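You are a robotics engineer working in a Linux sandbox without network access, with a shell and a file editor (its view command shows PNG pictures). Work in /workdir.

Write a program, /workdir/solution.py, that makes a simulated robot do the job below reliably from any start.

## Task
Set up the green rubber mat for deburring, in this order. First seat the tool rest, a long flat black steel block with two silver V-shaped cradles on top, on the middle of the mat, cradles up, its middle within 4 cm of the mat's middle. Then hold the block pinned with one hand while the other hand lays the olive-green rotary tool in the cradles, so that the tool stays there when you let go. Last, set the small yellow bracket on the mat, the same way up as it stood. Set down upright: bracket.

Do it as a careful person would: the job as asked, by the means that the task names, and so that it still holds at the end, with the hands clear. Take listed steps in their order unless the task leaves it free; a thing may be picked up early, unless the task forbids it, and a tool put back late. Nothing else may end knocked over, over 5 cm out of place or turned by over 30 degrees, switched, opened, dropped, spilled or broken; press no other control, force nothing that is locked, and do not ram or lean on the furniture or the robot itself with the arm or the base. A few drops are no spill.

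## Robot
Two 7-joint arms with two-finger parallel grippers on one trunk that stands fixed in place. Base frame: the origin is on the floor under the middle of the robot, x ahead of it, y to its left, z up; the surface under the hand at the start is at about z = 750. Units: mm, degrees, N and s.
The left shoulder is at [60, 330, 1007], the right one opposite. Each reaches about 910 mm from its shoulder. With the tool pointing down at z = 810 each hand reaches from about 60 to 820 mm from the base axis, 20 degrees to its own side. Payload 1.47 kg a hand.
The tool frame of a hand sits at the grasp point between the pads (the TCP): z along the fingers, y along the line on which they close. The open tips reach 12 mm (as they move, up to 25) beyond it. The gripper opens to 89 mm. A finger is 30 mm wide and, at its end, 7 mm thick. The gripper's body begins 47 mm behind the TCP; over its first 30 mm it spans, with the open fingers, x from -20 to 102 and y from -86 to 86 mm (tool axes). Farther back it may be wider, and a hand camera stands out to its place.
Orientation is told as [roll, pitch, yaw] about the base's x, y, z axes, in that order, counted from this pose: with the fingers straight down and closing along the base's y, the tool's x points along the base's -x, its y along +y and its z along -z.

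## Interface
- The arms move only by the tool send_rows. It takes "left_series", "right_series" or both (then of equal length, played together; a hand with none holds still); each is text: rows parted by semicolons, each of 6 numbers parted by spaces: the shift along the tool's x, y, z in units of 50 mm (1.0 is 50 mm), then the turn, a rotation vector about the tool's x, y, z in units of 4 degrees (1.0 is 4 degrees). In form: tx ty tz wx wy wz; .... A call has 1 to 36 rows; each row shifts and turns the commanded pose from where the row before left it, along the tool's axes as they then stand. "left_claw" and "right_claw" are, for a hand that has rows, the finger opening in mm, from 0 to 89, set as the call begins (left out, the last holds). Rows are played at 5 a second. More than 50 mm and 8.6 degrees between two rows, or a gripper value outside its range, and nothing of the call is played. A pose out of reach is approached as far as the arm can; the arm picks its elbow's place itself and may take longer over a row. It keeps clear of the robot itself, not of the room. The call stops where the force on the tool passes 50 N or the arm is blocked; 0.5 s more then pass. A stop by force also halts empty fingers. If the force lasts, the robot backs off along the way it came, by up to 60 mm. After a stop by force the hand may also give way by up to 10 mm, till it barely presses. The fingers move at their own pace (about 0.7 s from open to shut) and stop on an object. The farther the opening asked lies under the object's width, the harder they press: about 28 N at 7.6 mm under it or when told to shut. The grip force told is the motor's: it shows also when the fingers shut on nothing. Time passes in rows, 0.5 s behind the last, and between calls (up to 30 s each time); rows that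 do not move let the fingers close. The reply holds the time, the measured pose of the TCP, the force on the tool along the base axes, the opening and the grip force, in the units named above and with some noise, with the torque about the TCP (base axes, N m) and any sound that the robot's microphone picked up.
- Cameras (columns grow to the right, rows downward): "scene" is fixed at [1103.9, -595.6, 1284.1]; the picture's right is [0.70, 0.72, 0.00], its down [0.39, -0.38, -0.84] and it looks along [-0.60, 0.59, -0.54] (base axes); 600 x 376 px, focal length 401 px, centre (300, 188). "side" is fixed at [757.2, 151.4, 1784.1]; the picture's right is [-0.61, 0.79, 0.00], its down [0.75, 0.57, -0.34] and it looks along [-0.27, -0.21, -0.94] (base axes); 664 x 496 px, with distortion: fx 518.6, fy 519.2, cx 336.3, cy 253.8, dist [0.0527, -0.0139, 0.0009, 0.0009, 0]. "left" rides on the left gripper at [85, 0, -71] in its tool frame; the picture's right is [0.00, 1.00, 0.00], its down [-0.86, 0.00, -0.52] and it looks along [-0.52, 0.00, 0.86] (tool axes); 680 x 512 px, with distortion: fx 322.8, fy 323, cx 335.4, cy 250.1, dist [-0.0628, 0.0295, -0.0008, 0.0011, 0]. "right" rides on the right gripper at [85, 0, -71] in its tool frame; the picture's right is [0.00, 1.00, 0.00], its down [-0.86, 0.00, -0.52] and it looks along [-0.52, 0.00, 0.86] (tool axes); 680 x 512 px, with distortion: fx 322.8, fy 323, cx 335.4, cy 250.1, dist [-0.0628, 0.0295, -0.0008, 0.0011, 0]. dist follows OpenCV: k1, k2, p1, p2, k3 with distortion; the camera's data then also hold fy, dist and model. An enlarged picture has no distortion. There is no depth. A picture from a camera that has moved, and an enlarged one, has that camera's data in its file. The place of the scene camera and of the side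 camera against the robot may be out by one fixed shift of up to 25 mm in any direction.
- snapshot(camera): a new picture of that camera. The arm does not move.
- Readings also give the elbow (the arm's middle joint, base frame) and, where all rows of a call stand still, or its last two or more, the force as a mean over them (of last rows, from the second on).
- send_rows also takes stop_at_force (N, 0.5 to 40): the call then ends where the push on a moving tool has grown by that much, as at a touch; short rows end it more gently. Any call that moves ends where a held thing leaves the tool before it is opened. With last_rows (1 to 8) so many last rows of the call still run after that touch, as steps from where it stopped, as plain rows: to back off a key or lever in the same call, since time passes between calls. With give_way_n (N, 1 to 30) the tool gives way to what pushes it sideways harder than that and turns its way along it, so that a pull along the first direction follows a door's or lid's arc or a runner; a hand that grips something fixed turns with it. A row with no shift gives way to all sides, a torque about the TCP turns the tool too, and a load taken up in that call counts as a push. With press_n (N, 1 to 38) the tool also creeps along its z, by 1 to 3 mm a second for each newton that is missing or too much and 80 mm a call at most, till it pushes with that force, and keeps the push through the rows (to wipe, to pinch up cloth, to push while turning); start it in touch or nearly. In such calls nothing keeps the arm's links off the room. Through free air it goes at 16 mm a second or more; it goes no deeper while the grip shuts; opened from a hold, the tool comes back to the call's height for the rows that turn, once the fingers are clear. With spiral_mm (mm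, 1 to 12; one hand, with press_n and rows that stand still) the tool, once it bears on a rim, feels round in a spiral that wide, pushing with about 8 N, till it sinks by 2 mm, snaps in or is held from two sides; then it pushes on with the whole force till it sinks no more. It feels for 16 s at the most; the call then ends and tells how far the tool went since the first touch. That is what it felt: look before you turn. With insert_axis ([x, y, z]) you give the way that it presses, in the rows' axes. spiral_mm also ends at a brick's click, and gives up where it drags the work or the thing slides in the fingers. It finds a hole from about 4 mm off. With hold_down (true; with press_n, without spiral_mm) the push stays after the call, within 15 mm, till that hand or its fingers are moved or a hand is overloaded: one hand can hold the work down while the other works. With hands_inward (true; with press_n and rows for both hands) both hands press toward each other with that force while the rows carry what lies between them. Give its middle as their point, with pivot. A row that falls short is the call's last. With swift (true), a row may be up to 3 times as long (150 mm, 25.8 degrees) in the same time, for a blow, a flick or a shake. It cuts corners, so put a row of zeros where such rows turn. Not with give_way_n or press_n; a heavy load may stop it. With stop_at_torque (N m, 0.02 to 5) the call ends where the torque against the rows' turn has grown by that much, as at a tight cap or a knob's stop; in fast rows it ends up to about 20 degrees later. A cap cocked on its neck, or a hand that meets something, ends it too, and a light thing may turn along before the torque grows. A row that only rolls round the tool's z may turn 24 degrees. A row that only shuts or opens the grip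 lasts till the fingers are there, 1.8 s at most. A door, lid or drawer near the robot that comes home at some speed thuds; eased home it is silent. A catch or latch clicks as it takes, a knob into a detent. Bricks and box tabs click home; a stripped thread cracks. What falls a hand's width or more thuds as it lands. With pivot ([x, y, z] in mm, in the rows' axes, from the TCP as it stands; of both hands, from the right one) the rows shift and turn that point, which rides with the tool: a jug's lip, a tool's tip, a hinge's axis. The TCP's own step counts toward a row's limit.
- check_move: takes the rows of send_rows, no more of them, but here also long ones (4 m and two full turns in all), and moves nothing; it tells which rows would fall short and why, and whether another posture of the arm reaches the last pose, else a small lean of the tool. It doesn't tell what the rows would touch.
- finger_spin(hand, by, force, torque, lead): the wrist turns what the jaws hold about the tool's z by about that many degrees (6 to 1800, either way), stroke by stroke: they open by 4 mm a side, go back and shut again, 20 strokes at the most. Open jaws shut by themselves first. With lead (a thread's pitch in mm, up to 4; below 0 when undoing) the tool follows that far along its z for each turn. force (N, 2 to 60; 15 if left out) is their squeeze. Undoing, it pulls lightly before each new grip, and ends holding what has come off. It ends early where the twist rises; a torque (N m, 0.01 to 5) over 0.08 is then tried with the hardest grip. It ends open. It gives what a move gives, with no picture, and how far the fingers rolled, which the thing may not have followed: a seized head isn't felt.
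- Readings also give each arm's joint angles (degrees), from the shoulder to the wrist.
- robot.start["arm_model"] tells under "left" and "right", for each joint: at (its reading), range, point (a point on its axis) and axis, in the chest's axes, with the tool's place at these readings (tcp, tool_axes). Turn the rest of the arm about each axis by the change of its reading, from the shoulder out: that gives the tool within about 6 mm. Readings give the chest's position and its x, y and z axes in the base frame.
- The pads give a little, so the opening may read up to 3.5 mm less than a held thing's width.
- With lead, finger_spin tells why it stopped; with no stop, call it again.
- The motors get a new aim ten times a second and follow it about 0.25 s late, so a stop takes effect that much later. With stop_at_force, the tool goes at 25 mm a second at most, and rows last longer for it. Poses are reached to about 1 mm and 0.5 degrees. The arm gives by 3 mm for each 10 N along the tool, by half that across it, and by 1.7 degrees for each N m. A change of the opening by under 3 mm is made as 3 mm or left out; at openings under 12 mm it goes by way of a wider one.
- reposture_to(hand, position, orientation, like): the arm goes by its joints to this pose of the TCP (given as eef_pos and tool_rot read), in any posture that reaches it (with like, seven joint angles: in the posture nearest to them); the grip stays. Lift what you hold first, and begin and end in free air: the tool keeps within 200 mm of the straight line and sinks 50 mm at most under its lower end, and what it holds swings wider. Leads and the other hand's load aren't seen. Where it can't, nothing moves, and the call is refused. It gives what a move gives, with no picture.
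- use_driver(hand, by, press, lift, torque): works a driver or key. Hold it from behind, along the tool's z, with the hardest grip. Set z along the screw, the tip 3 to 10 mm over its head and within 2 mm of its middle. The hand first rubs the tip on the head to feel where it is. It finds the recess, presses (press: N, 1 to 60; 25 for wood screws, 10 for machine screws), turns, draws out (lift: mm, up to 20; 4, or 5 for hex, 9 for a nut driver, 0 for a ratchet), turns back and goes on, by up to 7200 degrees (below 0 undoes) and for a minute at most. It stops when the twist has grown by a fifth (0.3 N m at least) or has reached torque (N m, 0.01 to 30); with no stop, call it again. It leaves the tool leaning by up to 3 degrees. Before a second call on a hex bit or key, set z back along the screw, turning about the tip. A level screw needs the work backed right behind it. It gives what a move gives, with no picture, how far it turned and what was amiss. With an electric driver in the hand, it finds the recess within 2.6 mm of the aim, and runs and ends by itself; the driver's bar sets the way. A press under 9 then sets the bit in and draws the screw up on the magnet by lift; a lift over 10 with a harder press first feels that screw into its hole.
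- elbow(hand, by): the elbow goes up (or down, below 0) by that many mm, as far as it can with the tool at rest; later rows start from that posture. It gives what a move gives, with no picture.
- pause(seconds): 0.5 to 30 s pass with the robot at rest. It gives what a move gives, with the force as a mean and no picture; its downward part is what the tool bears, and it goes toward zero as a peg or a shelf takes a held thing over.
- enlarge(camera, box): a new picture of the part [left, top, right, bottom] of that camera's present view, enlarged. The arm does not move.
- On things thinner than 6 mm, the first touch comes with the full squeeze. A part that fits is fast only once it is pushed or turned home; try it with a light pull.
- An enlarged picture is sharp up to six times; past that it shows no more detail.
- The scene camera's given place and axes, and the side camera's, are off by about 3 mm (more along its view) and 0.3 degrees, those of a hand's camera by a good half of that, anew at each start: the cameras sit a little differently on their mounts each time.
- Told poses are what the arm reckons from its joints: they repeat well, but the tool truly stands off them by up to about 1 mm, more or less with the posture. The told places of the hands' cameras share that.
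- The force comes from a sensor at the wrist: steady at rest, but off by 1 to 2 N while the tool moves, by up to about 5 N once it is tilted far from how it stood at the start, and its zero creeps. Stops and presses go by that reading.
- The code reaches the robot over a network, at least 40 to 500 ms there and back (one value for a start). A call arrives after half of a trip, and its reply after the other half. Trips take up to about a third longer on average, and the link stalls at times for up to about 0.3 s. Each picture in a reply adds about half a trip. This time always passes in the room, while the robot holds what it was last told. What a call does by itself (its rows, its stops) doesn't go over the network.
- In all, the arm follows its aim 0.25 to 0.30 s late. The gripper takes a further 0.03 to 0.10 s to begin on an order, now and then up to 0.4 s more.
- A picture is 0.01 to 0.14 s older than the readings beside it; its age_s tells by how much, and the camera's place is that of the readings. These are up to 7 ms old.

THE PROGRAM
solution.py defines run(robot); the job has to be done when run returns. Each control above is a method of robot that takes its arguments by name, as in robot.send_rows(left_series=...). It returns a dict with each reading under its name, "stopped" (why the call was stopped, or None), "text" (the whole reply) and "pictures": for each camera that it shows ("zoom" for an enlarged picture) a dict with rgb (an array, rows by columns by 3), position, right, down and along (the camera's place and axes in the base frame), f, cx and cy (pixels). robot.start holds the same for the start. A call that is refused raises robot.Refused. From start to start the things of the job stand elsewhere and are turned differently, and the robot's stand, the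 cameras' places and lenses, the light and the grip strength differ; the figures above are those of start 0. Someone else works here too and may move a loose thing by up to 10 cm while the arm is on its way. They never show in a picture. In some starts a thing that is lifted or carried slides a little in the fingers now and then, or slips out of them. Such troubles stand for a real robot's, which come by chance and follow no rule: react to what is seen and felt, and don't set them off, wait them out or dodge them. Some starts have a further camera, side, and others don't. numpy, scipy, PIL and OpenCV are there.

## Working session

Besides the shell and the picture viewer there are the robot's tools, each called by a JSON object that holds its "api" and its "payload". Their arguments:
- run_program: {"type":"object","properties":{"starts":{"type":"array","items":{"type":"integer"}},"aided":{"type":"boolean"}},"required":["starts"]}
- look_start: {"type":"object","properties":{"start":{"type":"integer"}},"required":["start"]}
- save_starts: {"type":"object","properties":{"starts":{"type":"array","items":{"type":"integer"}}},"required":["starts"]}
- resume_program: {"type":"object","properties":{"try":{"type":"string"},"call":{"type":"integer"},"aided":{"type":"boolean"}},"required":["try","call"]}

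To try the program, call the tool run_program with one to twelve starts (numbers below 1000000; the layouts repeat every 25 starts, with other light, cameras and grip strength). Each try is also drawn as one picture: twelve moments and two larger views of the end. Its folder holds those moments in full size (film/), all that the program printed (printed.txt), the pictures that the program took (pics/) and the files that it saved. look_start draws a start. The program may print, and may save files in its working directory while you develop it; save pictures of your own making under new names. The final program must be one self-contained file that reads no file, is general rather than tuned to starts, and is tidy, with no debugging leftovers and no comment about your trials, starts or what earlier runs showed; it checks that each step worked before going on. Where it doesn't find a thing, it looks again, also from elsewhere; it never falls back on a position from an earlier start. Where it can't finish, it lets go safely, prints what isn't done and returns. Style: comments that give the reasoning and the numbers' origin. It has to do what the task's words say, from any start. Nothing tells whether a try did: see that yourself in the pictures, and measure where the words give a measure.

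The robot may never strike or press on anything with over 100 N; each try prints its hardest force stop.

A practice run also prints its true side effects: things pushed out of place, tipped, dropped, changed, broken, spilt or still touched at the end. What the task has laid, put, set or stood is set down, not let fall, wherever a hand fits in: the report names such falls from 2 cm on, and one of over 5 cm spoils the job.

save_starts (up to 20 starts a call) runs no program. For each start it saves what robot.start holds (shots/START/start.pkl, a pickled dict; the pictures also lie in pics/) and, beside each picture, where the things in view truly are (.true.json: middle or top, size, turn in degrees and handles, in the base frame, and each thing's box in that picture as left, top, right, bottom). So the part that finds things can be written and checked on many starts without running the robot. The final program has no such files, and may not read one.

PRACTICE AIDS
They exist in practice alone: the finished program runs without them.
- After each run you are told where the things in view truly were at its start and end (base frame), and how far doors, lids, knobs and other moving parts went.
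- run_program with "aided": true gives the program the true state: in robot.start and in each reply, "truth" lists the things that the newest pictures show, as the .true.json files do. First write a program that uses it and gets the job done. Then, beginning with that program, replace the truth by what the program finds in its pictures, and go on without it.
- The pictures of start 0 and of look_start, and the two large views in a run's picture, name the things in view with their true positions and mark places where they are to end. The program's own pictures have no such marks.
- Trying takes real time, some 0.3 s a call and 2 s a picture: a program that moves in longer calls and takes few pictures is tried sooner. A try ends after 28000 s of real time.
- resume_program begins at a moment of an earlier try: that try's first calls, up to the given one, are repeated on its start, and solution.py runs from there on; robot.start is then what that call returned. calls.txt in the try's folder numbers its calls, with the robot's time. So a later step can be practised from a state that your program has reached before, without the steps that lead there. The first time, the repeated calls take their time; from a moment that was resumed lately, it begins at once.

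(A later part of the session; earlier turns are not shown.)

View /workdir/runs/024_start203/film.png

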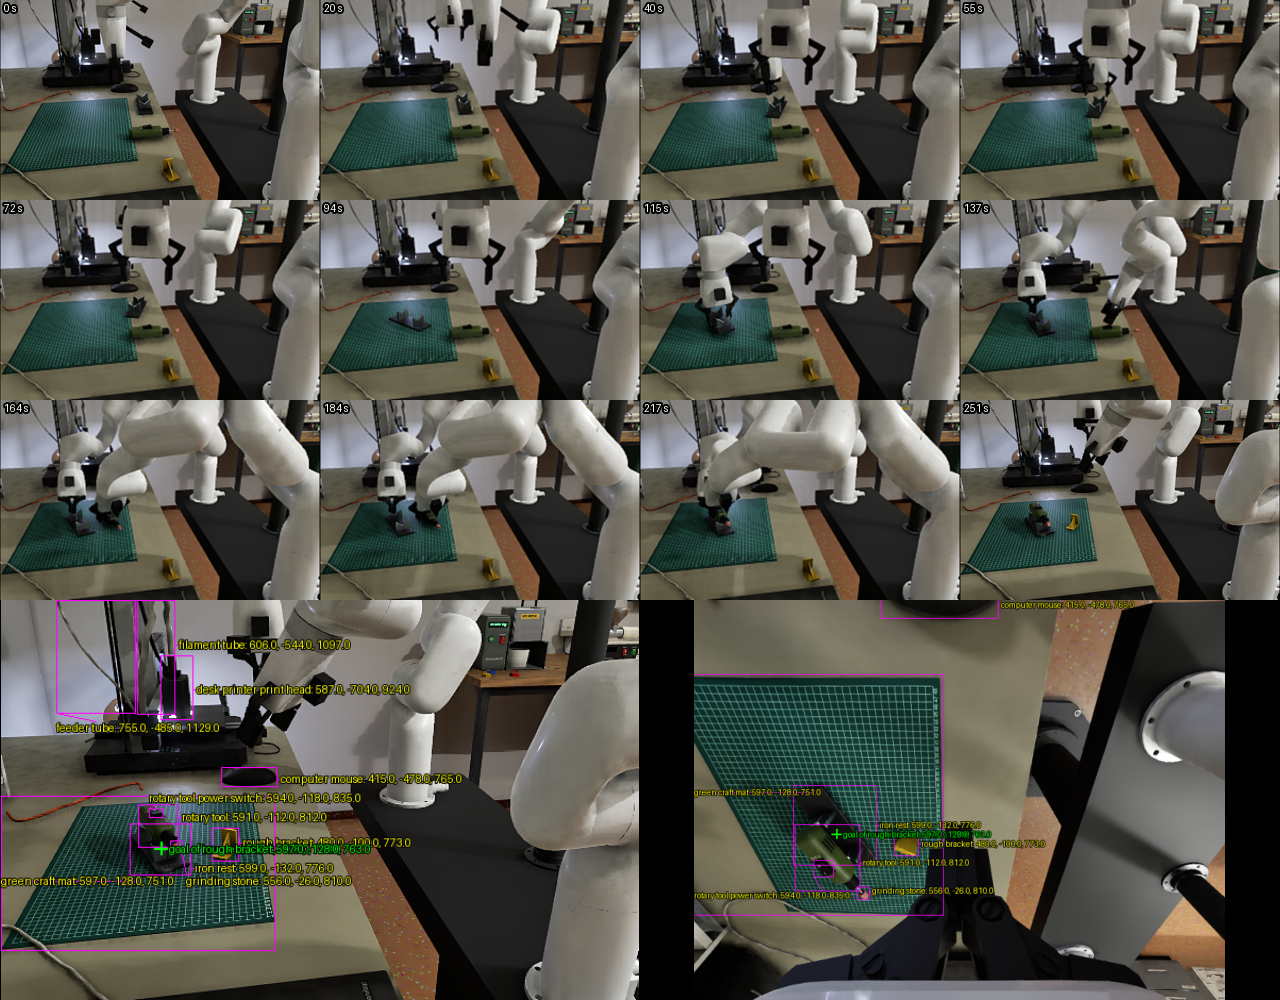

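View /workdir/runs/024_start209/film.png

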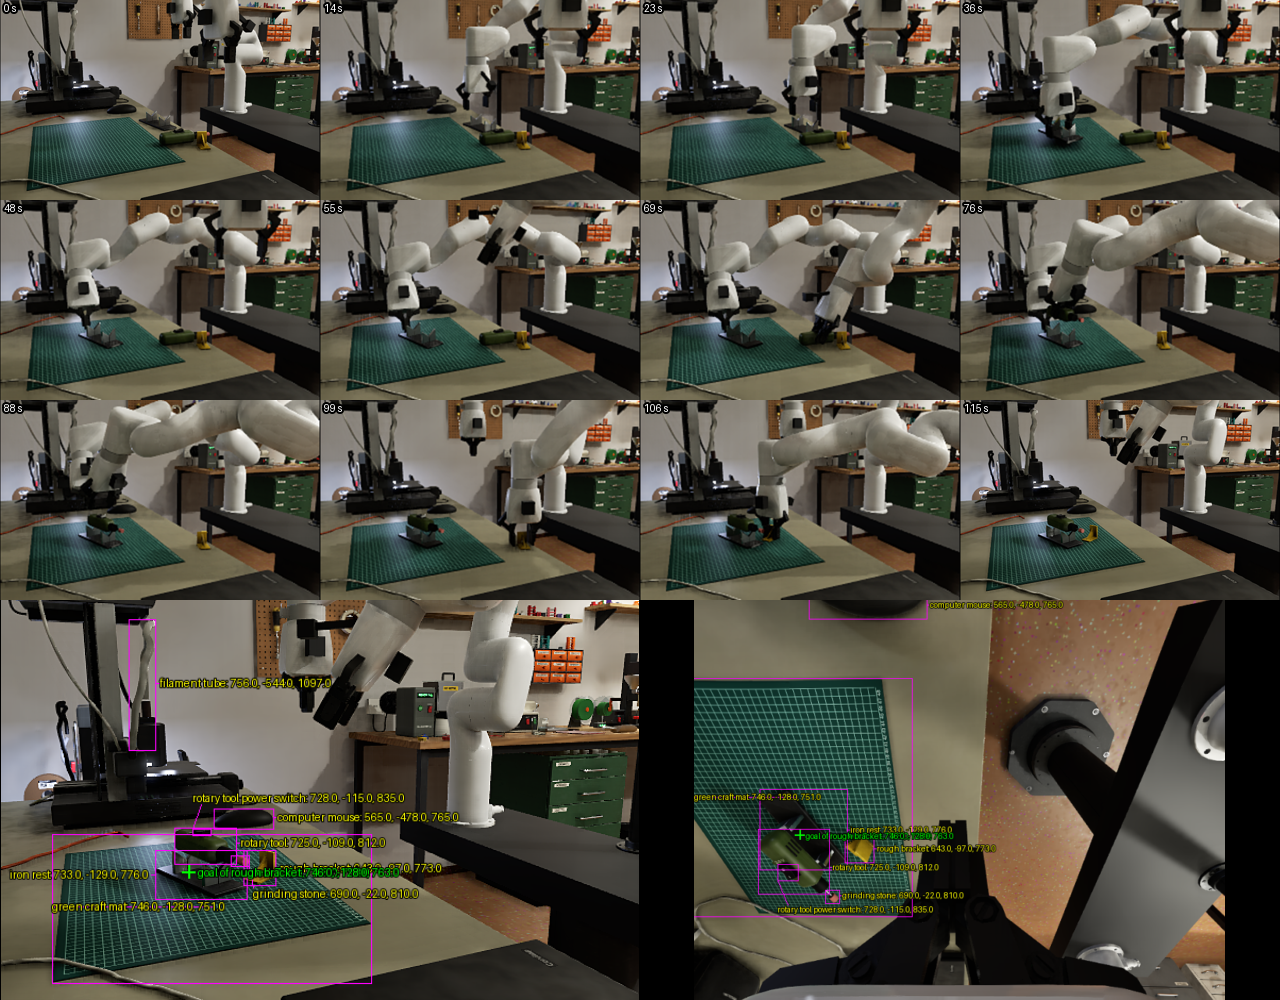

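{"api": "run_program", "payload": {"starts": [212,213,214,215,216,217,218,219,220,221,222,223], "aided": false}}

```text
start 212: the program ran to its end; ended at 139 s after 67 calls; force stops 0; side effects: none; picture: runs/025_start212/film.png
truly, at the start (base frame, mm): iron rest middle [436.0, -350.0, 774.0], turned 32.0 degrees; green craft mat middle [695.0, -178.0, 751.0], turned -90.0 degrees; rotary tool middle [458.0, -60.0, 769.0], turned -90.0 degrees; iron rest top [436.0, -350.0, 778.0], turned 32.0 degrees; rough bracket middle [680.0, 158.0, 771.0], turned 15.0 degrees; rotary tool power switch middle [464.0, -60.0, 793.0], turned to -7.0 degrees (shut -7.0, open 7.0); grinding stone middle [364.0, -60.0, 767.0], turned to 0.0 degrees (shut 0.0, open 360.0); computer mouse middle [515.0, -528.0, 765.0], turned -96.0 degrees; filament tube middle [706.0, -594.0, 1097.0]; belt tension knob middle [455.0, -787.0, 800.0], turned to 0.0 degrees (shut 0.0, open 360.0); desk printer print head middle [687.0, -754.0, 924.0], slid to 0.0 (shut 0.0, open 140.0); feeder tube middle [855.0, -535.0, 1129.0]
truly, at the end (base frame, mm): iron rest middle [702.0, -181.0, 776.0], turned -158.0 degrees; green craft mat middle [696.0, -178.0, 751.0], turned -90.0 degrees; rotary tool middle [695.0, -163.0, 812.0], turned -158.0 degrees; iron rest top [702.0, -181.0, 780.0], turned -158.0 degrees; rough bracket middle [578.0, -141.0, 773.0], turned 26.0 degrees; grinding stone middle [659.0, -76.0, 810.0], turned to 0.0 degrees (shut 0.0, open 360.0); rotary tool power switch middle [697.0, -168.0, 835.0], turned to -7.0 degrees (shut -7.0, open 7.0); computer mouse middle [515.0, -528.0, 765.0], turned -96.0 degrees; filament tube middle [706.0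, -594.0, 1097.0]
truly, parts that move: rotary tool power switch turns from -7 (shut) to 7 (open) degrees: -7 at the start, -7 to -7 on the way, -7 at the end; grinding stone turns from 0 (shut) to 360 (open) degrees: 0 at the start, 0 to 0 on the way, 0 at the end; belt tension knob turns from 0 (shut) to 360 (open) degrees: 0 at the start, 0 to 0 on the way, 0 at the end; desk printer print head slides from 0 (shut) to 140 (open) mm: 0 at the start, 0 to 0 on the way, 0 at the end; laptop lid turns from 0 (shut) to 115 (open) degrees: -0 at the start, -0 to -0 on the way, -0 at the end; green organiser box left clip turns from 0 (shut) to 80 (open) degrees: 0 at the start, 0 to 0 on the way, 0 at the end; green organiser box right clip turns from 0 (shut) to 80 (open) degrees: 0 at the start, 0 to 0 on the way, 0 at the end; blue spring clamp jaw turns from 0 (shut) to 38 (open) degrees: -0 at the start, -0 to -0 on the way, -0 at the end
Done: the rest is seated, the tool lies in its cradles and the bracket stands on the mat.

start 213: the program ran to its end; ended at 122 s after 79 calls; force stops 0; side effects: none; picture: runs/025_start213/film.png
truly, at the start (base frame, mm): iron rest middle [322.0, -148.0, 774.0], turned 15.0 degrees; green craft mat middle [595.0, -28.0, 751.0], turned -90.0 degrees; rotary tool middle [358.0, 90.0, 769.0], turned -90.0 degrees; iron rest top [322.0, -148.0, 778.0], turned 15.0 degrees; rough bracket middle [533.0, 269.0, 771.0], turned 126.0 degrees; rotary tool power switch middle [364.0, 90.0, 793.0], turned to -7.0 degrees (shut -7.0, open 7.0); grinding stone middle [264.0, 90.0, 767.0], turned to 0.0 degrees (shut 0.0, open 360.0); computer mouse middle [415.0, -378.0, 765.0], turned -96.0 degrees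; filament tube middle [606.0, -444.0, 1097.0]; feeder tube middle [755.0, -385.0, 1129.0]
truly, at the end (base frame, mm): iron rest middle [598.0, -29.0, 776.0], turned -158.0 degrees; green craft mat middle [596.0, -28.0, 751.0], turned -90.0 degrees; rotary tool middle [590.0, -9.0, 812.0], turned -158.0 degrees; iron rest top [598.0, -29.0, 780.0], turned -158.0 degrees; rough bracket middle [480.0, 0.0, 773.0], turned 80.0 degrees; grinding stone middle [556.0, 78.0, 810.0], turned to 0.2 degrees (shut 0.0, open 360.0); rotary tool power switch middle [593.0, -15.0, 835.0], turned to -7.0 degrees (shut -7.0, open 7.0); computer mouse middle [415.0, -378.0, 765.0], turned -96.0 degrees; filament tube middle [606.0, -444.0, 1097.0]; feeder tube middle [755.0, -385.0, 1129.0]; desk printer print head middle [587.0, -604.0, 924.0], slid to 0.0 (shut 0.0, open 140.0)
truly, parts that move: rotary tool power switch turns from -7 (shut) to 7 (open) degrees: -7 at the start, -7 to -7 on the way, -7 at the end; grinding stone turns from 0 (shut) to 360 (open) degrees: 0 at the start, 0 to 0.2 on the way, 0.2 at the end; desk printer print head slides from 0 (shut) to 140 (open) mm: 0 at the start, 0 to 0 on the way, 0 at the end; laptop lid turns from 0 (shut) to 115 (open) degrees: -0 at the start, -0 to -0 on the way, -0 at the end; green organiser box left clip turns from 0 (shut) to 80 (open) degrees: 0 at the start, 0 to 0 on the way, 0 at the end; green organiser box right clip turns from 0 (shut) to 80 (open) degrees: 0 at the start, 0 to 0 on the way, 0 at the end; blue spring clamp jaw turns from 0 (shut) to 38 (open) degrees: -0 at the start, -0 to -0 on the way, -0 at the end; green organiser box lid turns from 0 (shut) to 110 (open) degrees: -0 at the start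, -0 to -0 on the way, -0 at the end
Setback: the rotary tool has slid too far in the fingers
Done: the rest is seated, the tool lies in its cradles and the bracket stands on the mat.

start 214: the program ran to its end; ended at 162 s after 108 calls; force stops 0; side effects: none; picture: runs/025_start214/film.png
truly, at the start (base frame, mm): iron rest middle [449.0, -192.0, 774.0], turned -8.0 degrees; green craft mat middle [695.0, -28.0, 751.0], turned -90.0 degrees; rotary tool middle [458.0, 90.0, 769.0], turned -90.0 degrees; iron rest top [449.0, -192.0, 778.0], turned -8.0 degrees; rough bracket middle [456.0, 175.0, 771.0], turned -167.0 degrees; rotary tool power switch middle [464.0, 90.0, 793.0], turned to -7.0 degrees (shut -7.0, open 7.0); grinding stone middle [364.0, 90.0, 767.0], turned to 0.0 degrees (shut 0.0, open 360.0); computer mouse middle [515.0, -378.0, 765.0], turned -96.0 degrees; filament tube middle [706.0, -444.0, 1097.0]
truly, at the end (base frame, mm): iron rest middle [697.0, -34.0, 776.0], turned -158.0 degrees; green craft mat middle [696.0, -28.0, 751.0], turned -90.0 degrees; rotary tool middle [689.0, -16.0, 812.0], turned -158.0 degrees; iron rest top [697.0, -34.0, 780.0], turned -158.0 degrees; rough bracket middle [578.0, 0.0, 773.0], turned -168.0 degrees; grinding stone middle [654.0, 71.0, 810.0], turned to -0.0 degrees (shut 0.0, open 360.0); rotary tool power switch middle [691.0, -22.0, 835.0], turned to -7.0 degrees (shut -7.0, open 7.0); computer mouse middle [515.0, -378.0, 765.0], turned -96.0 degrees; filament tube middle [706.0, -444.0, 1097.0]
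truly, parts that move: rotary tool power switch turns from -7 (shut) to 7 (open) degrees: -7 at the start, -7 to -7 on the way, -7 at the end; grinding stone turns from 0 (shut) to 360 (open) degrees: 0 at the start, 0 to 0 on the way, -0 at the end; laptop lid turns from 0 (shut) to 115 (open) degrees: -0 at the start, -0 to -0 on the way, -0 at the end; belt tension knob turns from 0 (shut) to 360 (open) degrees: 0 at the start, 0 to 0 on the way, 0 at the end; green organiser box left clip turns from 0 (shut) to 80 (open) degrees: 0 at the start, 0 to 0 on the way, 0 at the end; green organiser box right clip turns from 0 (shut) to 80 (open) degrees: 0 at the start, 0 to 0 on the way, 0 at the end; blue spring clamp jaw turns from 0 (shut) to 38 (open) degrees: -0 at the start, -0 to -0 on the way, -0 at the end; green organiser box lid turns from 0 (shut) to 110 (open) degrees: -0 at the start, -0 to -0 on the way, -0 at the end
Setback: stopped in row 4 (right hand): the held thing left the tool; the commanded pose is now the measured one
Setback: stopped in row 9 (right hand): the held thing left the tool; the commanded pose is now the measured one
Setback: stopped in row 13 (right hand): the held thing left the tool; the commanded pose is now the measured one
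Done: the rest is seated, the tool lies in its cradles and the bracket stands on the mat.

start 215: the program ran to its end; ended at 140 s after 77 calls; force stops 0; side effects: rough bracket tipped; picture: runs/025_start215/film.png
truly, at the start (base frame, mm): iron rest middle [381.0, -214.0, 774.0], turned -173.0 degrees; green craft mat middle [645.0, -78.0, 751.0], turned -90.0 degrees; rotary tool middle [408.0, 40.0, 769.0], turned -90.0 degrees; iron rest top [381.0, -214.0, 778.0], turned -173.0 degrees; rough bracket middle [574.0, 286.0, 771.0], turned 6.0 degrees; rotary tool power switch middle [414.0, 40.0, 793.0], turned to -7.0 degrees (shut -7.0, open 7.0); grinding stone middle [314.0, 40.0, 767.0], turned to 0.0 degrees (shut 0.0, open 360.0); computer mouse middle [465.0, -428.0, 765.0], turned -96.0 degrees; filament tube middle [656.0, -494.0, 1097.0]; feeder tube middle [805.0, -435.0, 1129.0]
truly, at the end (base frame, mm): iron rest middle [650.0, -82.0, 776.0], turned -158.0 degrees; green craft mat middle [646.0, -78.0, 751.0], turned -90.0 degrees; rotary tool middle [643.0, -64.0, 812.0], turned -158.0 degrees; iron rest top [650.0, -82.0, 780.0], turned -158.0 degrees; rough bracket middle [563.0, -57.0, 767.0], turned 4.0 degrees; grinding stone middle [608.0, 23.0, 810.0], turned to -0.0 degrees (shut 0.0, open 360.0); rotary tool power switch middle [645.0, -69.0, 835.0], turned to -7.0 degrees (shut -7.0, open 7.0); computer mouse middle [465.0, -428.0, 765.0], turned -96.0 degrees; filament tube middle [656.0, -494.0, 1097.0]
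truly, parts that move: rotary tool power switch turns from -7 (shut) to 7 (open) degrees: -7 at the start, -7 to -7 on the way, -7 at the end; grinding stone turns from 0 (shut) to 360 (open) degrees: 0 at the start, 0 to 0 on the way, -0 at the end; laptop lid turns from 0 (shut) to 115 (open) degrees: -0 at the start, -0 to -0 on the way, -0 at the end; green organiser box left clip turns from 0 (shut) to 80 (open) degrees: 0 at the start, 0 to 0 on the way, 0 at the end; green organiser box right clip turns from 0 (shut) to 80 (open) degrees: 0 at the start, 0 to 0 on the way, 0 at the end; blue spring clamp jaw turns from 0 (shut) to 38 (open) degrees: -0 at the start, -0 to -0 on the way, -0 at the end; green organiser box lid turns from 0 (shut) to 110 (open) degrees: -0 at the start, -0 to -0 on the way, -0 at the end
Setback: stopped in row 8 (left hand): the held thing left the tool; the commanded pose is now the measured one
Done: the rest is seated, the tool lies in its cradles and the bracket stands on the mat.

start 216: the program ran to its end; ended at 96 s after 61 calls; force stops 0; side effects: none; picture: runs/025_start216/film.png
truly, at the start (base frame, mm): iron rest middle [331.0, -170.0, 774.0], turned -30.0 degrees; green craft mat middle [595.0, -78.0, 751.0], turned -90.0 degrees; rotary tool middle [358.0, 40.0, 769.0], turned -90.0 degrees; iron rest top [331.0, -170.0, 778.0], turned -30.0 degrees; rough bracket middle [523.0, 244.0, 771.0], turned 47.0 degrees; rotary tool power switch middle [364.0, 40.0, 793.0], turned to -7.0 degrees (shut -7.0, open 7.0); grinding stone middle [264.0, 40.0, 767.0], turned to 0.0 degrees (shut 0.0, open 360.0); filament tube middle [606.0, -494.0, 1097.0]; computer mouse middle [415.0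, -428.0, 765.0], turned -96.0 degrees; feeder tube middle [755.0, -435.0, 1129.0]; usb cable middle [795.0, 275.0, 753.0]
truly, at the end (base frame, mm): iron rest middle [597.0, -80.0, 776.0], turned -158.0 degrees; green craft mat middle [596.0, -78.0, 751.0], turned -90.0 degrees; rotary tool middle [590.0, -62.0, 812.0], turned -158.0 degrees; iron rest top [597.0, -80.0, 780.0], turned -158.0 degrees; rough bracket middle [479.0, -40.0, 773.0], turned 46.0 degrees; grinding stone middle [554.0, 25.0, 810.0], turned to -0.0 degrees (shut 0.0, open 360.0); rotary tool power switch middle [592.0, -68.0, 835.0], turned to -7.0 degrees (shut -7.0, open 7.0); computer mouse middle [415.0, -428.0, 765.0], turned -96.0 degrees; filament tube middle [606.0, -494.0, 1097.0]; feeder tube middle [755.0, -435.0, 1129.0]; desk printer print head middle [587.0, -654.0, 924.0], slid to 0.0 (shut 0.0, open 140.0)
truly, parts that move: rotary tool power switch turns from -7 (shut) to 7 (open) degrees: -7 at the start, -7 to -7 on the way, -7 at the end; grinding stone turns from 0 (shut) to 360 (open) degrees: 0 at the start, 0 to 0 on the way, -0 at the end; desk printer print head slides from 0 (shut) to 140 (open) mm: 0 at the start, 0 to 0 on the way, 0 at the end; laptop lid turns from 0 (shut) to 115 (open) degrees: -0 at the start, -0 to -0 on the way, -0 at the end; green organiser box left clip turns from 0 (shut) to 80 (open) degrees: 0 at the start, 0 to 0 on the way, 0 at the end; green organiser box right clip turns from 0 (shut) to 80 (open) degrees: 0 at the start, 0 to 0 on the way, 0 at the end; blue spring clamp jaw turns from 0 (shut) to 38 (open) degrees: -0 at the start, -0 to -0 on the way, -0 at the end; green organiser box lid turns from 0 (shut) to 110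 (open) degrees: -0 at the start, -0 to -0 on the way, -0 at the end
Done: the rest is seated, the tool lies in its cradles and the bracket stands on the mat.

start 217: the program ran to its end; ended at 159 s after 103 calls; force stops 0; side effects: none; picture: runs/025_start217/film.png
truly, at the start (base frame, mm): iron rest middle [421.0, -275.0, 774.0], turned -7.0 degrees; green craft mat middle [695.0, -178.0, 751.0], turned -90.0 degrees; rotary tool middle [458.0, -60.0, 769.0], turned -90.0 degrees; iron rest top [421.0, -275.0, 778.0], turned -7.0 degrees; rough bracket middle [590.0, 168.0, 771.0], turned 143.0 degrees; rotary tool power switch middle [464.0, -60.0, 793.0], turned to -7.0 degrees (shut -7.0, open 7.0); computer mouse middle [515.0, -528.0, 765.0], turned -96.0 degrees; grinding stone middle [364.0, -60.0, 767.0], turned to 0.0 degrees (shut 0.0, open 360.0); filament tube middle [706.0, -594.0, 1097.0]
truly, at the end (base frame, mm): iron rest middle [701.0, -179.0, 776.0], turned -158.0 degrees; green craft mat middle [696.0, -178.0, 751.0], turned -90.0 degrees; rotary tool middle [693.0, -160.0, 812.0], turned -158.0 degrees; iron rest top [701.0, -179.0, 780.0], turned -158.0 degrees; rough bracket middle [578.0, -158.0, 773.0], turned 141.0 degrees; grinding stone middle [657.0, -73.0, 810.0], turned to 0.0 degrees (shut 0.0, open 360.0); rotary tool power switch middle [695.0, -165.0, 835.0], turned to -7.0 degrees (shut -7.0, open 7.0); computer mouse middle [515.0, -528.0, 765.0], turned -96.0 degrees; filament tube middle [706.0, -594.0, 1097.0]
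truly, parts that move: rotary tool power switch turns from -7 (shut) to 7 (open) degrees: -7 at the start, -7 to -7 on the way, -7 at the end; grinding stone turns from 0 (shut) to 360 (open) degrees: 0 at the start, 0 to 0 on the way, 0 at the end; laptop lid turns from 0 (shut) to 115 (open) degrees: -0 at the start, -0 to -0 on the way, -0 at the end; green organiser box left clip turns from 0 (shut) to 80 (open) degrees: 0 at the start, 0 to 0 on the way, 0 at the end; green organiser box right clip turns from 0 (shut) to 80 (open) degrees: 0 at the start, 0 to 0 on the way, 0 at the end; green organiser box lid turns from 0 (shut) to 110 (open) degrees: -0 at the start, -0 to -0 on the way, -0 at the end
Setback: stopped in row 15 (right hand): the held thing left the tool; the commanded pose is now the measured one
Setback: stopped in row 1 (right hand): the held thing left the tool; the commanded pose is now the measured one
Setback: stopped in row 6 (right hand): the held thing left the tool; the commanded pose is now the measured one
Done: the rest is seated, the tool lies in its cradles and the bracket stands on the mat.

start 218: the program ran to its end; ended at 114 s after 68 calls; force stops 0; side effects: none; picture: runs/025_start218/film.png
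truly, at the start (base frame, mm): iron rest middle [350.0, -100.0, 774.0], turned 0.0 degrees; green craft mat middle [595.0, 22.0, 751.0], turned -90.0 degrees; rotary tool middle [358.0, 140.0, 769.0], turned -90.0 degrees; iron rest top [350.0, -100.0, 778.0], turned 0.0 degrees; rough bracket middle [378.0, 340.0, 771.0], turned 40.0 degrees; rotary tool power switch middle [364.0, 140.0, 793.0], turned to -7.0 degrees (shut -7.0, open 7.0); computer mouse middle [415.0, -328.0, 765.0], turned -96.0 degrees; grinding stone middle [264.0, 140.0, 767.0], turned to 0.0 degrees (shut 0.0, open 360.0); filament tube middle [606.0, -394.0, 1097.0]; laptop lid middle [440.0, 620.0, 774.0], turned to -0.0 degrees (shut 0.0, open 115.0); laptop middle [440.0, 620.0, 758.0], turned -90.0 degrees; usb stick middle [650.0, 580.0, 803.0], turned -90.0 degrees; feeder tube middle [755.0, -335.0, 1129.0]; usb hub middle [650.0, 580.0, 765.0], turned -90.0 degrees; usb cable middle [795.0, 375.0, 753.0]; orange test lead middle [794.0, -260.0, 753.0]
truly, at the end (base frame, mm): iron rest middle [595.0, 18.0, 776.0], turned -158.0 degrees; green craft mat middle [596.0, 22.0, 751.0], turned -90.0 degrees; rotary tool middle [588.0, 36.0, 812.0], turned -158.0 degrees; iron rest top [595.0, 18.0, 780.0], turned -158.0 degrees; rough bracket middle [480.0, 41.0, 773.0], turned 41.0 degrees; grinding stone middle [553.0, 123.0, 810.0], turned to 0.0 degrees (shut 0.0, open 360.0); rotary tool power switch middle [590.0, 30.0, 835.0], turned to -7.0 degrees (shut -7.0, open 7.0); computer mouse middle [415.0, -328.0, 765.0], turned -96.0 degrees; filament tube middle [606.0, -394.0, 1097.0]; feeder tube middle [755.0, -335.0, 1129.0]; desk printer print head middle [587.0, -554.0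, 924.0], slid to 0.0 (shut 0.0, open 140.0)
truly, parts that move: rotary tool power switch turns from -7 (shut) to 7 (open) degrees: -7 at the start, -7 to -7 on the way, -7 at the end; grinding stone turns from 0 (shut) to 360 (open) degrees: 0 at the start, 0 to 0 on the way, 0 at the end; laptop lid turns from 0 (shut) to 115 (open) degrees: -0 at the start, -0 to -0 on the way, -0 at the end; desk printer print head slides from 0 (shut) to 140 (open) mm: 0 at the start, 0 to 0 on the way, 0 at the end; green organiser box left clip turns from 0 (shut) to 80 (open) degrees: 0 at the start, 0 to 0 on the way, 0 at the end; green organiser box right clip turns from 0 (shut) to 80 (open) degrees: 0 at the start, 0 to 0 on the way, 0 at the end; blue spring clamp jaw turns from 0 (shut) to 38 (open) degrees: -0 at the start, -0 to -0 on the way, -0 at the end; green organiser box lid turns from 0 (shut) to 110 (open) degrees: -0 at the start, -0 to -0 on the way, -0 at the end
Done: the rest is seated, the tool lies in its cradles and the bracket stands on the mat.

start 219: the program ran to its end; ended at 119 s after 65 calls; force stops 0; side effects: none; picture: runs/025_start219/film.png
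truly, at the start (base frame, mm): iron rest middle [385.0, -181.0, 774.0], turned 15.0 degrees; green craft mat middle [645.0, -128.0, 751.0], turned -90.0 degrees; rotary tool middle [408.0, -10.0, 769.0], turned -90.0 degrees; iron rest top [385.0, -181.0, 778.0], turned 15.0 degrees; rough bracket middle [370.0, 67.0, 771.0], turned 161.0 degrees; rotary tool power switch middle [414.0, -10.0, 793.0], turned to -7.0 degrees (shut -7.0, open 7.0); grinding stone middle [314.0, -10.0, 767.0], turned to 0.0 degrees (shut 0.0, open 360.0); filament tube middle [656.0, -544.0, 1097.0]; computer mouse middle [465.0, -478.0, 765.0], turned -96.0 degrees; laptop lid middle [490.0, 470.0, 774.0], turned to -0.0 degrees (shut 0.0, open 115.0); laptop middle [490.0, 470.0, 758.0], turned -90.0 degrees; feeder tube middle [805.0, -485.0, 1129.0]
truly, at the end (base frame, mm): iron rest middle [651.0, -128.0, 776.0], turned -158.0 degrees; green craft mat middle [646.0, -128.0, 751.0], turned -90.0 degrees; rotary tool middle [643.0, -110.0, 812.0], turned -158.0 degrees; iron rest top [651.0, -128.0, 780.0], turned -158.0 degrees; rough bracket middle [538.0, -100.0, 773.0], turned 161.0 degrees; grinding stone middle [608.0, -23.0, 810.0], turned to -0.0 degrees (shut 0.0, open 360.0); rotary tool power switch middle [646.0, -116.0, 835.0], turned to -7.0 degrees (shut -7.0, open 7.0); computer mouse middle [465.0, -478.0, 765.0], turned -96.0 degrees; filament tube middle [656.0, -544.0, 1097.0]
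truly, parts that move: rotary tool power switch turns from -7 (shut) to 7 (open) degrees: -7 at the start, -7 to -7 on the way, -7 at the end; grinding stone turns from 0 (shut) to 360 (open) degrees: 0 at the start, 0 to 0 on the way, -0 at the end; laptop lid turns from 0 (shut) to 115 (open) degrees: -0 at the start, -0 to -0 on the way, -0 at the end; green organiser box left clip turns from 0 (shut) to 80 (open) degrees: 0 at the start, 0 to 0 on the way, 0 at the end; green organiser box right clip turns from 0 (shut) to 80 (open) degrees: 0 at the start, 0 to 0 on the way, 0 at the end; blue spring clamp jaw turns from 0 (shut) to 38 (open) degrees: -0 at the start, -0 to -0 on the way, -0 at the end; green organiser box lid turns from 0 (shut) to 110 (open) degrees: -0 at the start, -0 to -0 on the way, -0 at the end
Done: the rest is seated, the tool lies in its cradles and the bracket stands on the mat.

start 220: the program ran to its end; ended at 101 s after 65 calls; force stops 0; side effects: none; picture: runs/025_start220/film.png
truly, at the start (base frame, mm): iron rest middle [479.0, -124.0, 774.0], turned -3.0 degrees; green craft mat middle [745.0, -78.0, 751.0], turned -90.0 degrees; rotary tool middle [508.0, 40.0, 769.0], turned -90.0 degrees; iron rest top [479.0, -124.0, 778.0], turned -3.0 degrees; rough bracket middle [530.0, 185.0, 771.0], turned -175.0 degrees; rotary tool power switch middle [514.0, 40.0, 793.0], turned to -7.0 degrees (shut -7.0, open 7.0); grinding stone middle [414.0, 40.0, 767.0], turned to 0.0 degrees (shut 0.0, open 360.0); computer mouse middle [565.0, -428.0, 765.0], turned -96.0 degrees; filament tube middle [756.0, -494.0, 1097.0]
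truly, at the end (base frame, mm): iron rest middle [730.0, -88.0, 776.0], turned -158.0 degrees; green craft mat middle [746.0, -78.0, 751.0], turned -90.0 degrees; rotary tool middle [722.0, -69.0, 812.0], turned -158.0 degrees; iron rest top [730.0, -88.0, 780.0], turned -158.0 degrees; rough bracket middle [622.0, -38.0, 773.0], turned -131.0 degrees; grinding stone middle [687.0, 19.0, 810.0], turned to -0.0 degrees (shut 0.0, open 360.0); rotary tool power switch middle [725.0, -74.0, 835.0], turned to -7.0 degrees (shut -7.0, open 7.0); computer mouse middle [565.0, -428.0, 765.0], turned -96.0 degrees; filament tube middle [756.0, -494.0, 1097.0]
truly, parts that move: rotary tool power switch turns from -7 (shut) to 7 (open) degrees: -7 at the start, -7 to -7 on the way, -7 at the end; grinding stone turns from 0 (shut) to 360 (open) degrees: 0 at the start, 0 to 0 on the way, -0 at the end; laptop lid turns from 0 (shut) to 115 (open) degrees: -0 at the start, -0 to -0 on the way, -0 at the end; green organiser box left clip turns from 0 (shut) to 80 (open) degrees: 0 at the start, 0 to 0 on the way, 0 at the end; green organiser box right clip turns from 0 (shut) to 80 (open) degrees: 0 at the start, 0 to 0 on the way, 0 at the end; blue spring clamp jaw turns from 0 (shut) to 38 (open) degrees: -0 at the start, -0 to -0 on the way, -0 at the end; green organiser box lid turns from 0 (shut) to 110 (open) degrees: -0 at the start, -0 to -0 on the way, -0 at the end
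Done: the rest is seated, the tool lies in its cradles and the bracket stands on the mat.

start 221: the program ran to its end; ended at 106 s after 61 calls; force stops 0; side effects: none; picture: runs/025_start221/film.png
truly, at the start (base frame, mm): iron rest middle [475.0, -133.0, 774.0], turned -29.0 degrees; green craft mat middle [745.0, -78.0, 751.0], turned -90.0 degrees; rotary tool middle [508.0, 40.0, 769.0], turned -90.0 degrees; iron rest top [475.0, -133.0, 778.0], turned -29.0 degrees; rough bracket middle [643.0, 248.0, 771.0], turned 139.0 degrees; rotary tool power switch middle [514.0, 40.0, 793.0], turned to -7.0 degrees (shut -7.0, open 7.0); grinding stone middle [414.0, 40.0, 767.0], turned to 0.0 degrees (shut 0.0, open 360.0); computer mouse middle [565.0, -428.0, 765.0], turned -96.0 degrees; laptop lid middle [590.0, 520.0, 774.0], turned to -0.0 degrees (shut 0.0, open 115.0); laptop middle [590.0, 520.0, 758.0], turned -90.0 degrees
truly, at the end (base frame, mm): iron rest middle [727.0, -75.0, 776.0], turned -158.0 degrees; green craft mat middle [746.0, -78.0, 751.0], turned -90.0 degrees; rotary tool middle [719.0, -57.0, 812.0], turned -158.0 degrees; iron rest top [727.0, -75.0, 780.0], turned -158.0 degrees; rough bracket middle [621.0, -20.0, 773.0], turned -176.0 degrees; grinding stone middle [684.0, 30.0, 810.0], turned to -0.0 degrees (shut 0.0, open 360.0); rotary tool power switch middle [723.0, -62.0, 835.0], turned to -7.0 degrees (shut -7.0, open 7.0); computer mouse middle [565.0, -428.0, 765.0], turned -96.0 degrees; filament tube middle [756.0, -494.0, 1097.0]
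truly, parts that move: rotary tool power switch turns from -7 (shut) to 7 (open) degrees: -7 at the start, -7 to -7 on the way, -7 at the end; grinding stone turns from 0 (shut) to 360 (open) degrees: 0 at the start, 0 to 0 on the way, -0 at the end; laptop lid turns from 0 (shut) to 115 (open) degrees: -0 at the start, -0 to -0 on the way, -0 at the end; green organiser box left clip turns from 0 (shut) to 80 (open) degrees: 0 at the start, 0 to 0 on the way, 0 at the end; blue spring clamp jaw turns from 0 (shut) to 38 (open) degrees: -0 at the start, -0 to -0 on the way, -0 at the end; green organiser box lid turns from 0 (shut) to 110 (open) degrees: -0 at the start, -0 to -0 on the way, -0 at the end; grey spring clamp jaw turns from 0 (shut) to 38 (open) degrees: -0 at the start, -0 to -0 on the way, -0 at the end
Done: the rest is seated, the tool lies in its cradles and the bracket stands on the mat.

start 222: the program ran to its end; ended at 102 s after 64 calls; force stops 0; side effects: none; picture: runs/025_start222/film.png
truly, at the start (base frame, mm): iron rest middle [402.0, -158.0, 774.0], turned 12.0 degrees; green craft mat middle [645.0, -78.0, 751.0], turned -90.0 degrees; rotary tool middle [408.0, 40.0, 769.0], turned -90.0 degrees; iron rest top [402.0, -158.0, 778.0], turned 12.0 degrees; rough bracket middle [365.0, 110.0, 771.0], turned -80.0 degrees; rotary tool power switch middle [414.0, 40.0, 793.0], turned to -7.0 degrees (shut -7.0, open 7.0); grinding stone middle [314.0, 40.0, 767.0], turned to 0.0 degrees (shut 0.0, open 360.0); filament tube middle [656.0, -494.0, 1097.0]; computer mouse middle [465.0, -428.0, 765.0], turned -96.0 degrees
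truly, at the end (base frame, mm): iron rest middle [647.0, -80.0, 776.0], turned -158.0 degrees; green craft mat middle [646.0, -78.0, 751.0], turned -90.0 degrees; rotary tool middle [640.0, -61.0, 812.0], turned -158.0 degrees; iron rest top [647.0, -80.0, 780.0], turned -158.0 degrees; rough bracket middle [539.0, -61.0, 773.0], turned -125.0 degrees; grinding stone middle [604.0, 25.0, 810.0], turned to -0.0 degrees (shut 0.0, open 360.0); rotary tool power switch middle [642.0, -67.0, 835.0], turned to -7.0 degrees (shut -7.0, open 7.0); computer mouse middle [465.0, -428.0, 765.0], turned -96.0 degrees; filament tube middle [656.0, -494.0, 1097.0]
truly, parts that move: rotary tool power switch turns from -7 (shut) to 7 (open) degrees: -7 at the start, -7 to -7 on the way, -7 at the end; grinding stone turns from 0 (shut) to 360 (open) degrees: 0 at the start, 0 to 0 on the way, -0 at the end; laptop lid turns from 0 (shut) to 115 (open) degrees: -0 at the start, -0 to -0 on the way, -0 at the end; green organiser box left clip turns from 0 (shut) to 80 (open) degrees: 0 at the start, 0 to 0 on the way, 0 at the end; green organiser box right clip turns from 0 (shut) to 80 (open) degrees: 0 at the start, 0 to 0 on the way, 0 at the end; blue spring clamp jaw turns from 0 (shut) to 38 (open) degrees: -0 at the start, -0 to -0 on the way, -0 at the end; green organiser box lid turns from 0 (shut) to 110 (open) degrees: -0 at the start, -0 to -0 on the way, -0 at the end
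Done: the rest is seated, the tool lies in its cradles and the bracket stands on the mat.

start 223: the program ran to its end; ended at 151 s after 81 calls; force stops 0; side effects: none; picture: runs/025_start223/film.png
truly, at the start (base frame, mm): iron rest middle [343.0, -361.0, 774.0], turned 8.0 degrees; green craft mat middle [595.0, -178.0, 751.0], turned -90.0 degrees; rotary tool middle [358.0, -60.0, 769.0], turned -90.0 degrees; iron rest top [343.0, -361.0, 778.0], turned 8.0 degrees; rough bracket middle [445.0, 168.0, 771.0], turned 31.0 degrees; filament tube middle [606.0, -594.0, 1097.0]; rotary tool power switch middle [364.0, -60.0, 793.0], turned to -7.0 degrees (shut -7.0, open 7.0); computer mouse middle [415.0, -528.0, 765.0], turned -96.0 degrees; grinding stone middle [264.0, -60.0, 767.0], turned to 0.0 degrees (shut 0.0, open 360.0); feeder tube middle [755.0, -535.0, 1129.0]; desk printer print head middle [587.0, -754.0, 924.0], slid to 0.0 (shut 0.0, open 140.0)
truly, at the end (base frame, mm): iron rest middle [595.0, -181.0, 776.0], turned -158.0 degrees; green craft mat middle [596.0, -178.0, 751.0], turned -90.0 degrees; rotary tool middle [587.0, -163.0, 812.0], turned -158.0 degrees; iron rest top [595.0, -181.0, 780.0], turned -158.0 degrees; rough bracket middle [481.0, -141.0, 773.0], turned 32.0 degrees; grinding stone middle [552.0, -76.0, 810.0], turned to 0.0 degrees (shut 0.0, open 360.0); rotary tool power switch middle [590.0, -169.0, 835.0], turned to -7.0 degrees (shut -7.0, open 7.0); computer mouse middle [415.0, -528.0, 765.0], turned -96.0 degrees; filament tube middle [606.0, -594.0, 1097.0]; feeder tube middle [755.0, -535.0, 1129.0]; desk printer print head middle [587.0, -754.0, 924.0], slid to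 0.0 (shut 0.0, open 140.0)
truly, parts that move: rotary tool power switch turns from -7 (shut) to 7 (open) degrees: -7 at the start, -7 to -7 on the way, -7 at the end; grinding stone turns from 0 (shut) to 360 (open) degrees: 0 at the start, 0 to 0 on the way, 0 at the end; desk printer print head slides from 0 (shut) to 140 (open) mm: 0 at the start, 0 to 0 on the way, 0 at the end; laptop lid turns from 0 (shut) to 115 (open) degrees: -0 at the start, -0 to -0 on the way, -0 at the end; belt tension knob turns from 0 (shut) to 360 (open) degrees: 0 at the start, 0 to 0 on the way, 0 at the end; green organiser box left clip turns from 0 (shut) to 80 (open) degrees: 0 at the start, 0 to 0 on the way, 0 at the end; green organiser box right clip turns from 0 (shut) to 80 (open) degrees: 0 at the start, 0 to 0 on the way, 0 at the end; blue spring clamp jaw turns from 0 (shut) to 38 (open) degrees: -0 at the start, -0 to -0 on the way, -0 at the end
Setback: stopped in row 13 (left hand): the held thing left the tool; the commanded pose is now the measured one
Done: the rest is seated, the tool lies in its cradles and the bracket stands on the mat.
```

View /workdir/runs/025_start215/film.png

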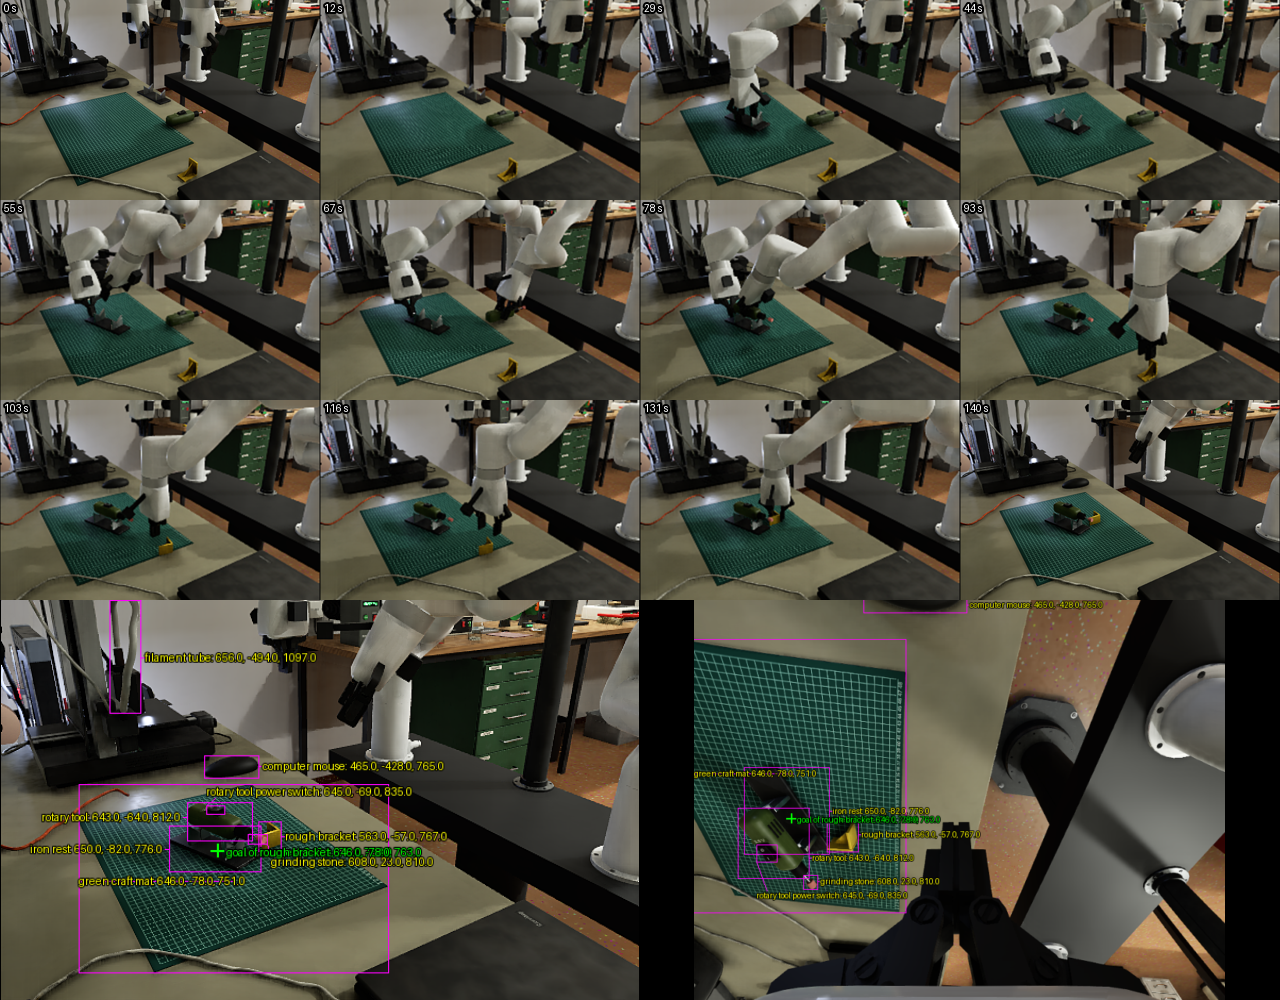

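```bash
cd /workdir && ls runs/025_start215 runs/025_start215/pics | head -80; tail -32 runs/025_start215/calls.txt | cut -c1-260
```

```text
runs/025_start215:
calls.txt
film
film.png
pics
printed.txt
solution.py

runs/025_start215/pics:
000_left.json
000_left.png
000_right.json
000_right.png
000_scene.json
000_scene.png
000_side.json
000_side.png
002_right.json
002_right.png
004_left.json
004_left.png
010_right.json
010_right.png
024_right.json
024_right.png
032_left.json
032_left.png
035_left.json
035_left.png
037_left.json
037_left.png
045_left.json
045_left.png
048_left.json
048_left.png
055_left.json
055_left.png
060_left.json
060_left.png
063_left.json
063_left.png
073_left.json
073_left.png
076_left.json
076_left.png
078_left.json
078_left.png
081_left.json
081_left.png
083_left.json
083_left.png
095_left.json
095_left.png
098_left.json
098_left.png
46 88.5 s send_rows
47 88.8 s snapshot
48 92.8 s send_rows
49 93.1 s snapshot
50 94.9 s send_rows
51 98.0 s send_rows
52 99.4 s send_rows
53 100.6 s send_rows
54 103.3 s send_rows
55 105.1 s pause
56 106.6 s send_rows
57 106.9 s snapshot
58 109.9 s send_rows
59 110.3 s snapshot
60 113.4 s send_rows
61 113.8 s snapshot
62 116.1 s send_rows
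63 116.4 s snapshot
64 118.4 s send_rows
65 118.7 s snapshot
66 120.5 s send_rows
67 123.8 s send_rows
68 125.6 s send_rows
69 126.8 s send_rows
70 129.5 s send_rows
71 131.3 s send_rows
72 132.6 s send_rows
73 134.0 s send_rows
74 135.4 s send_rows
75 135.7 s snapshot
76 139.9 s send_rows
77 140.2 s snapshot
```

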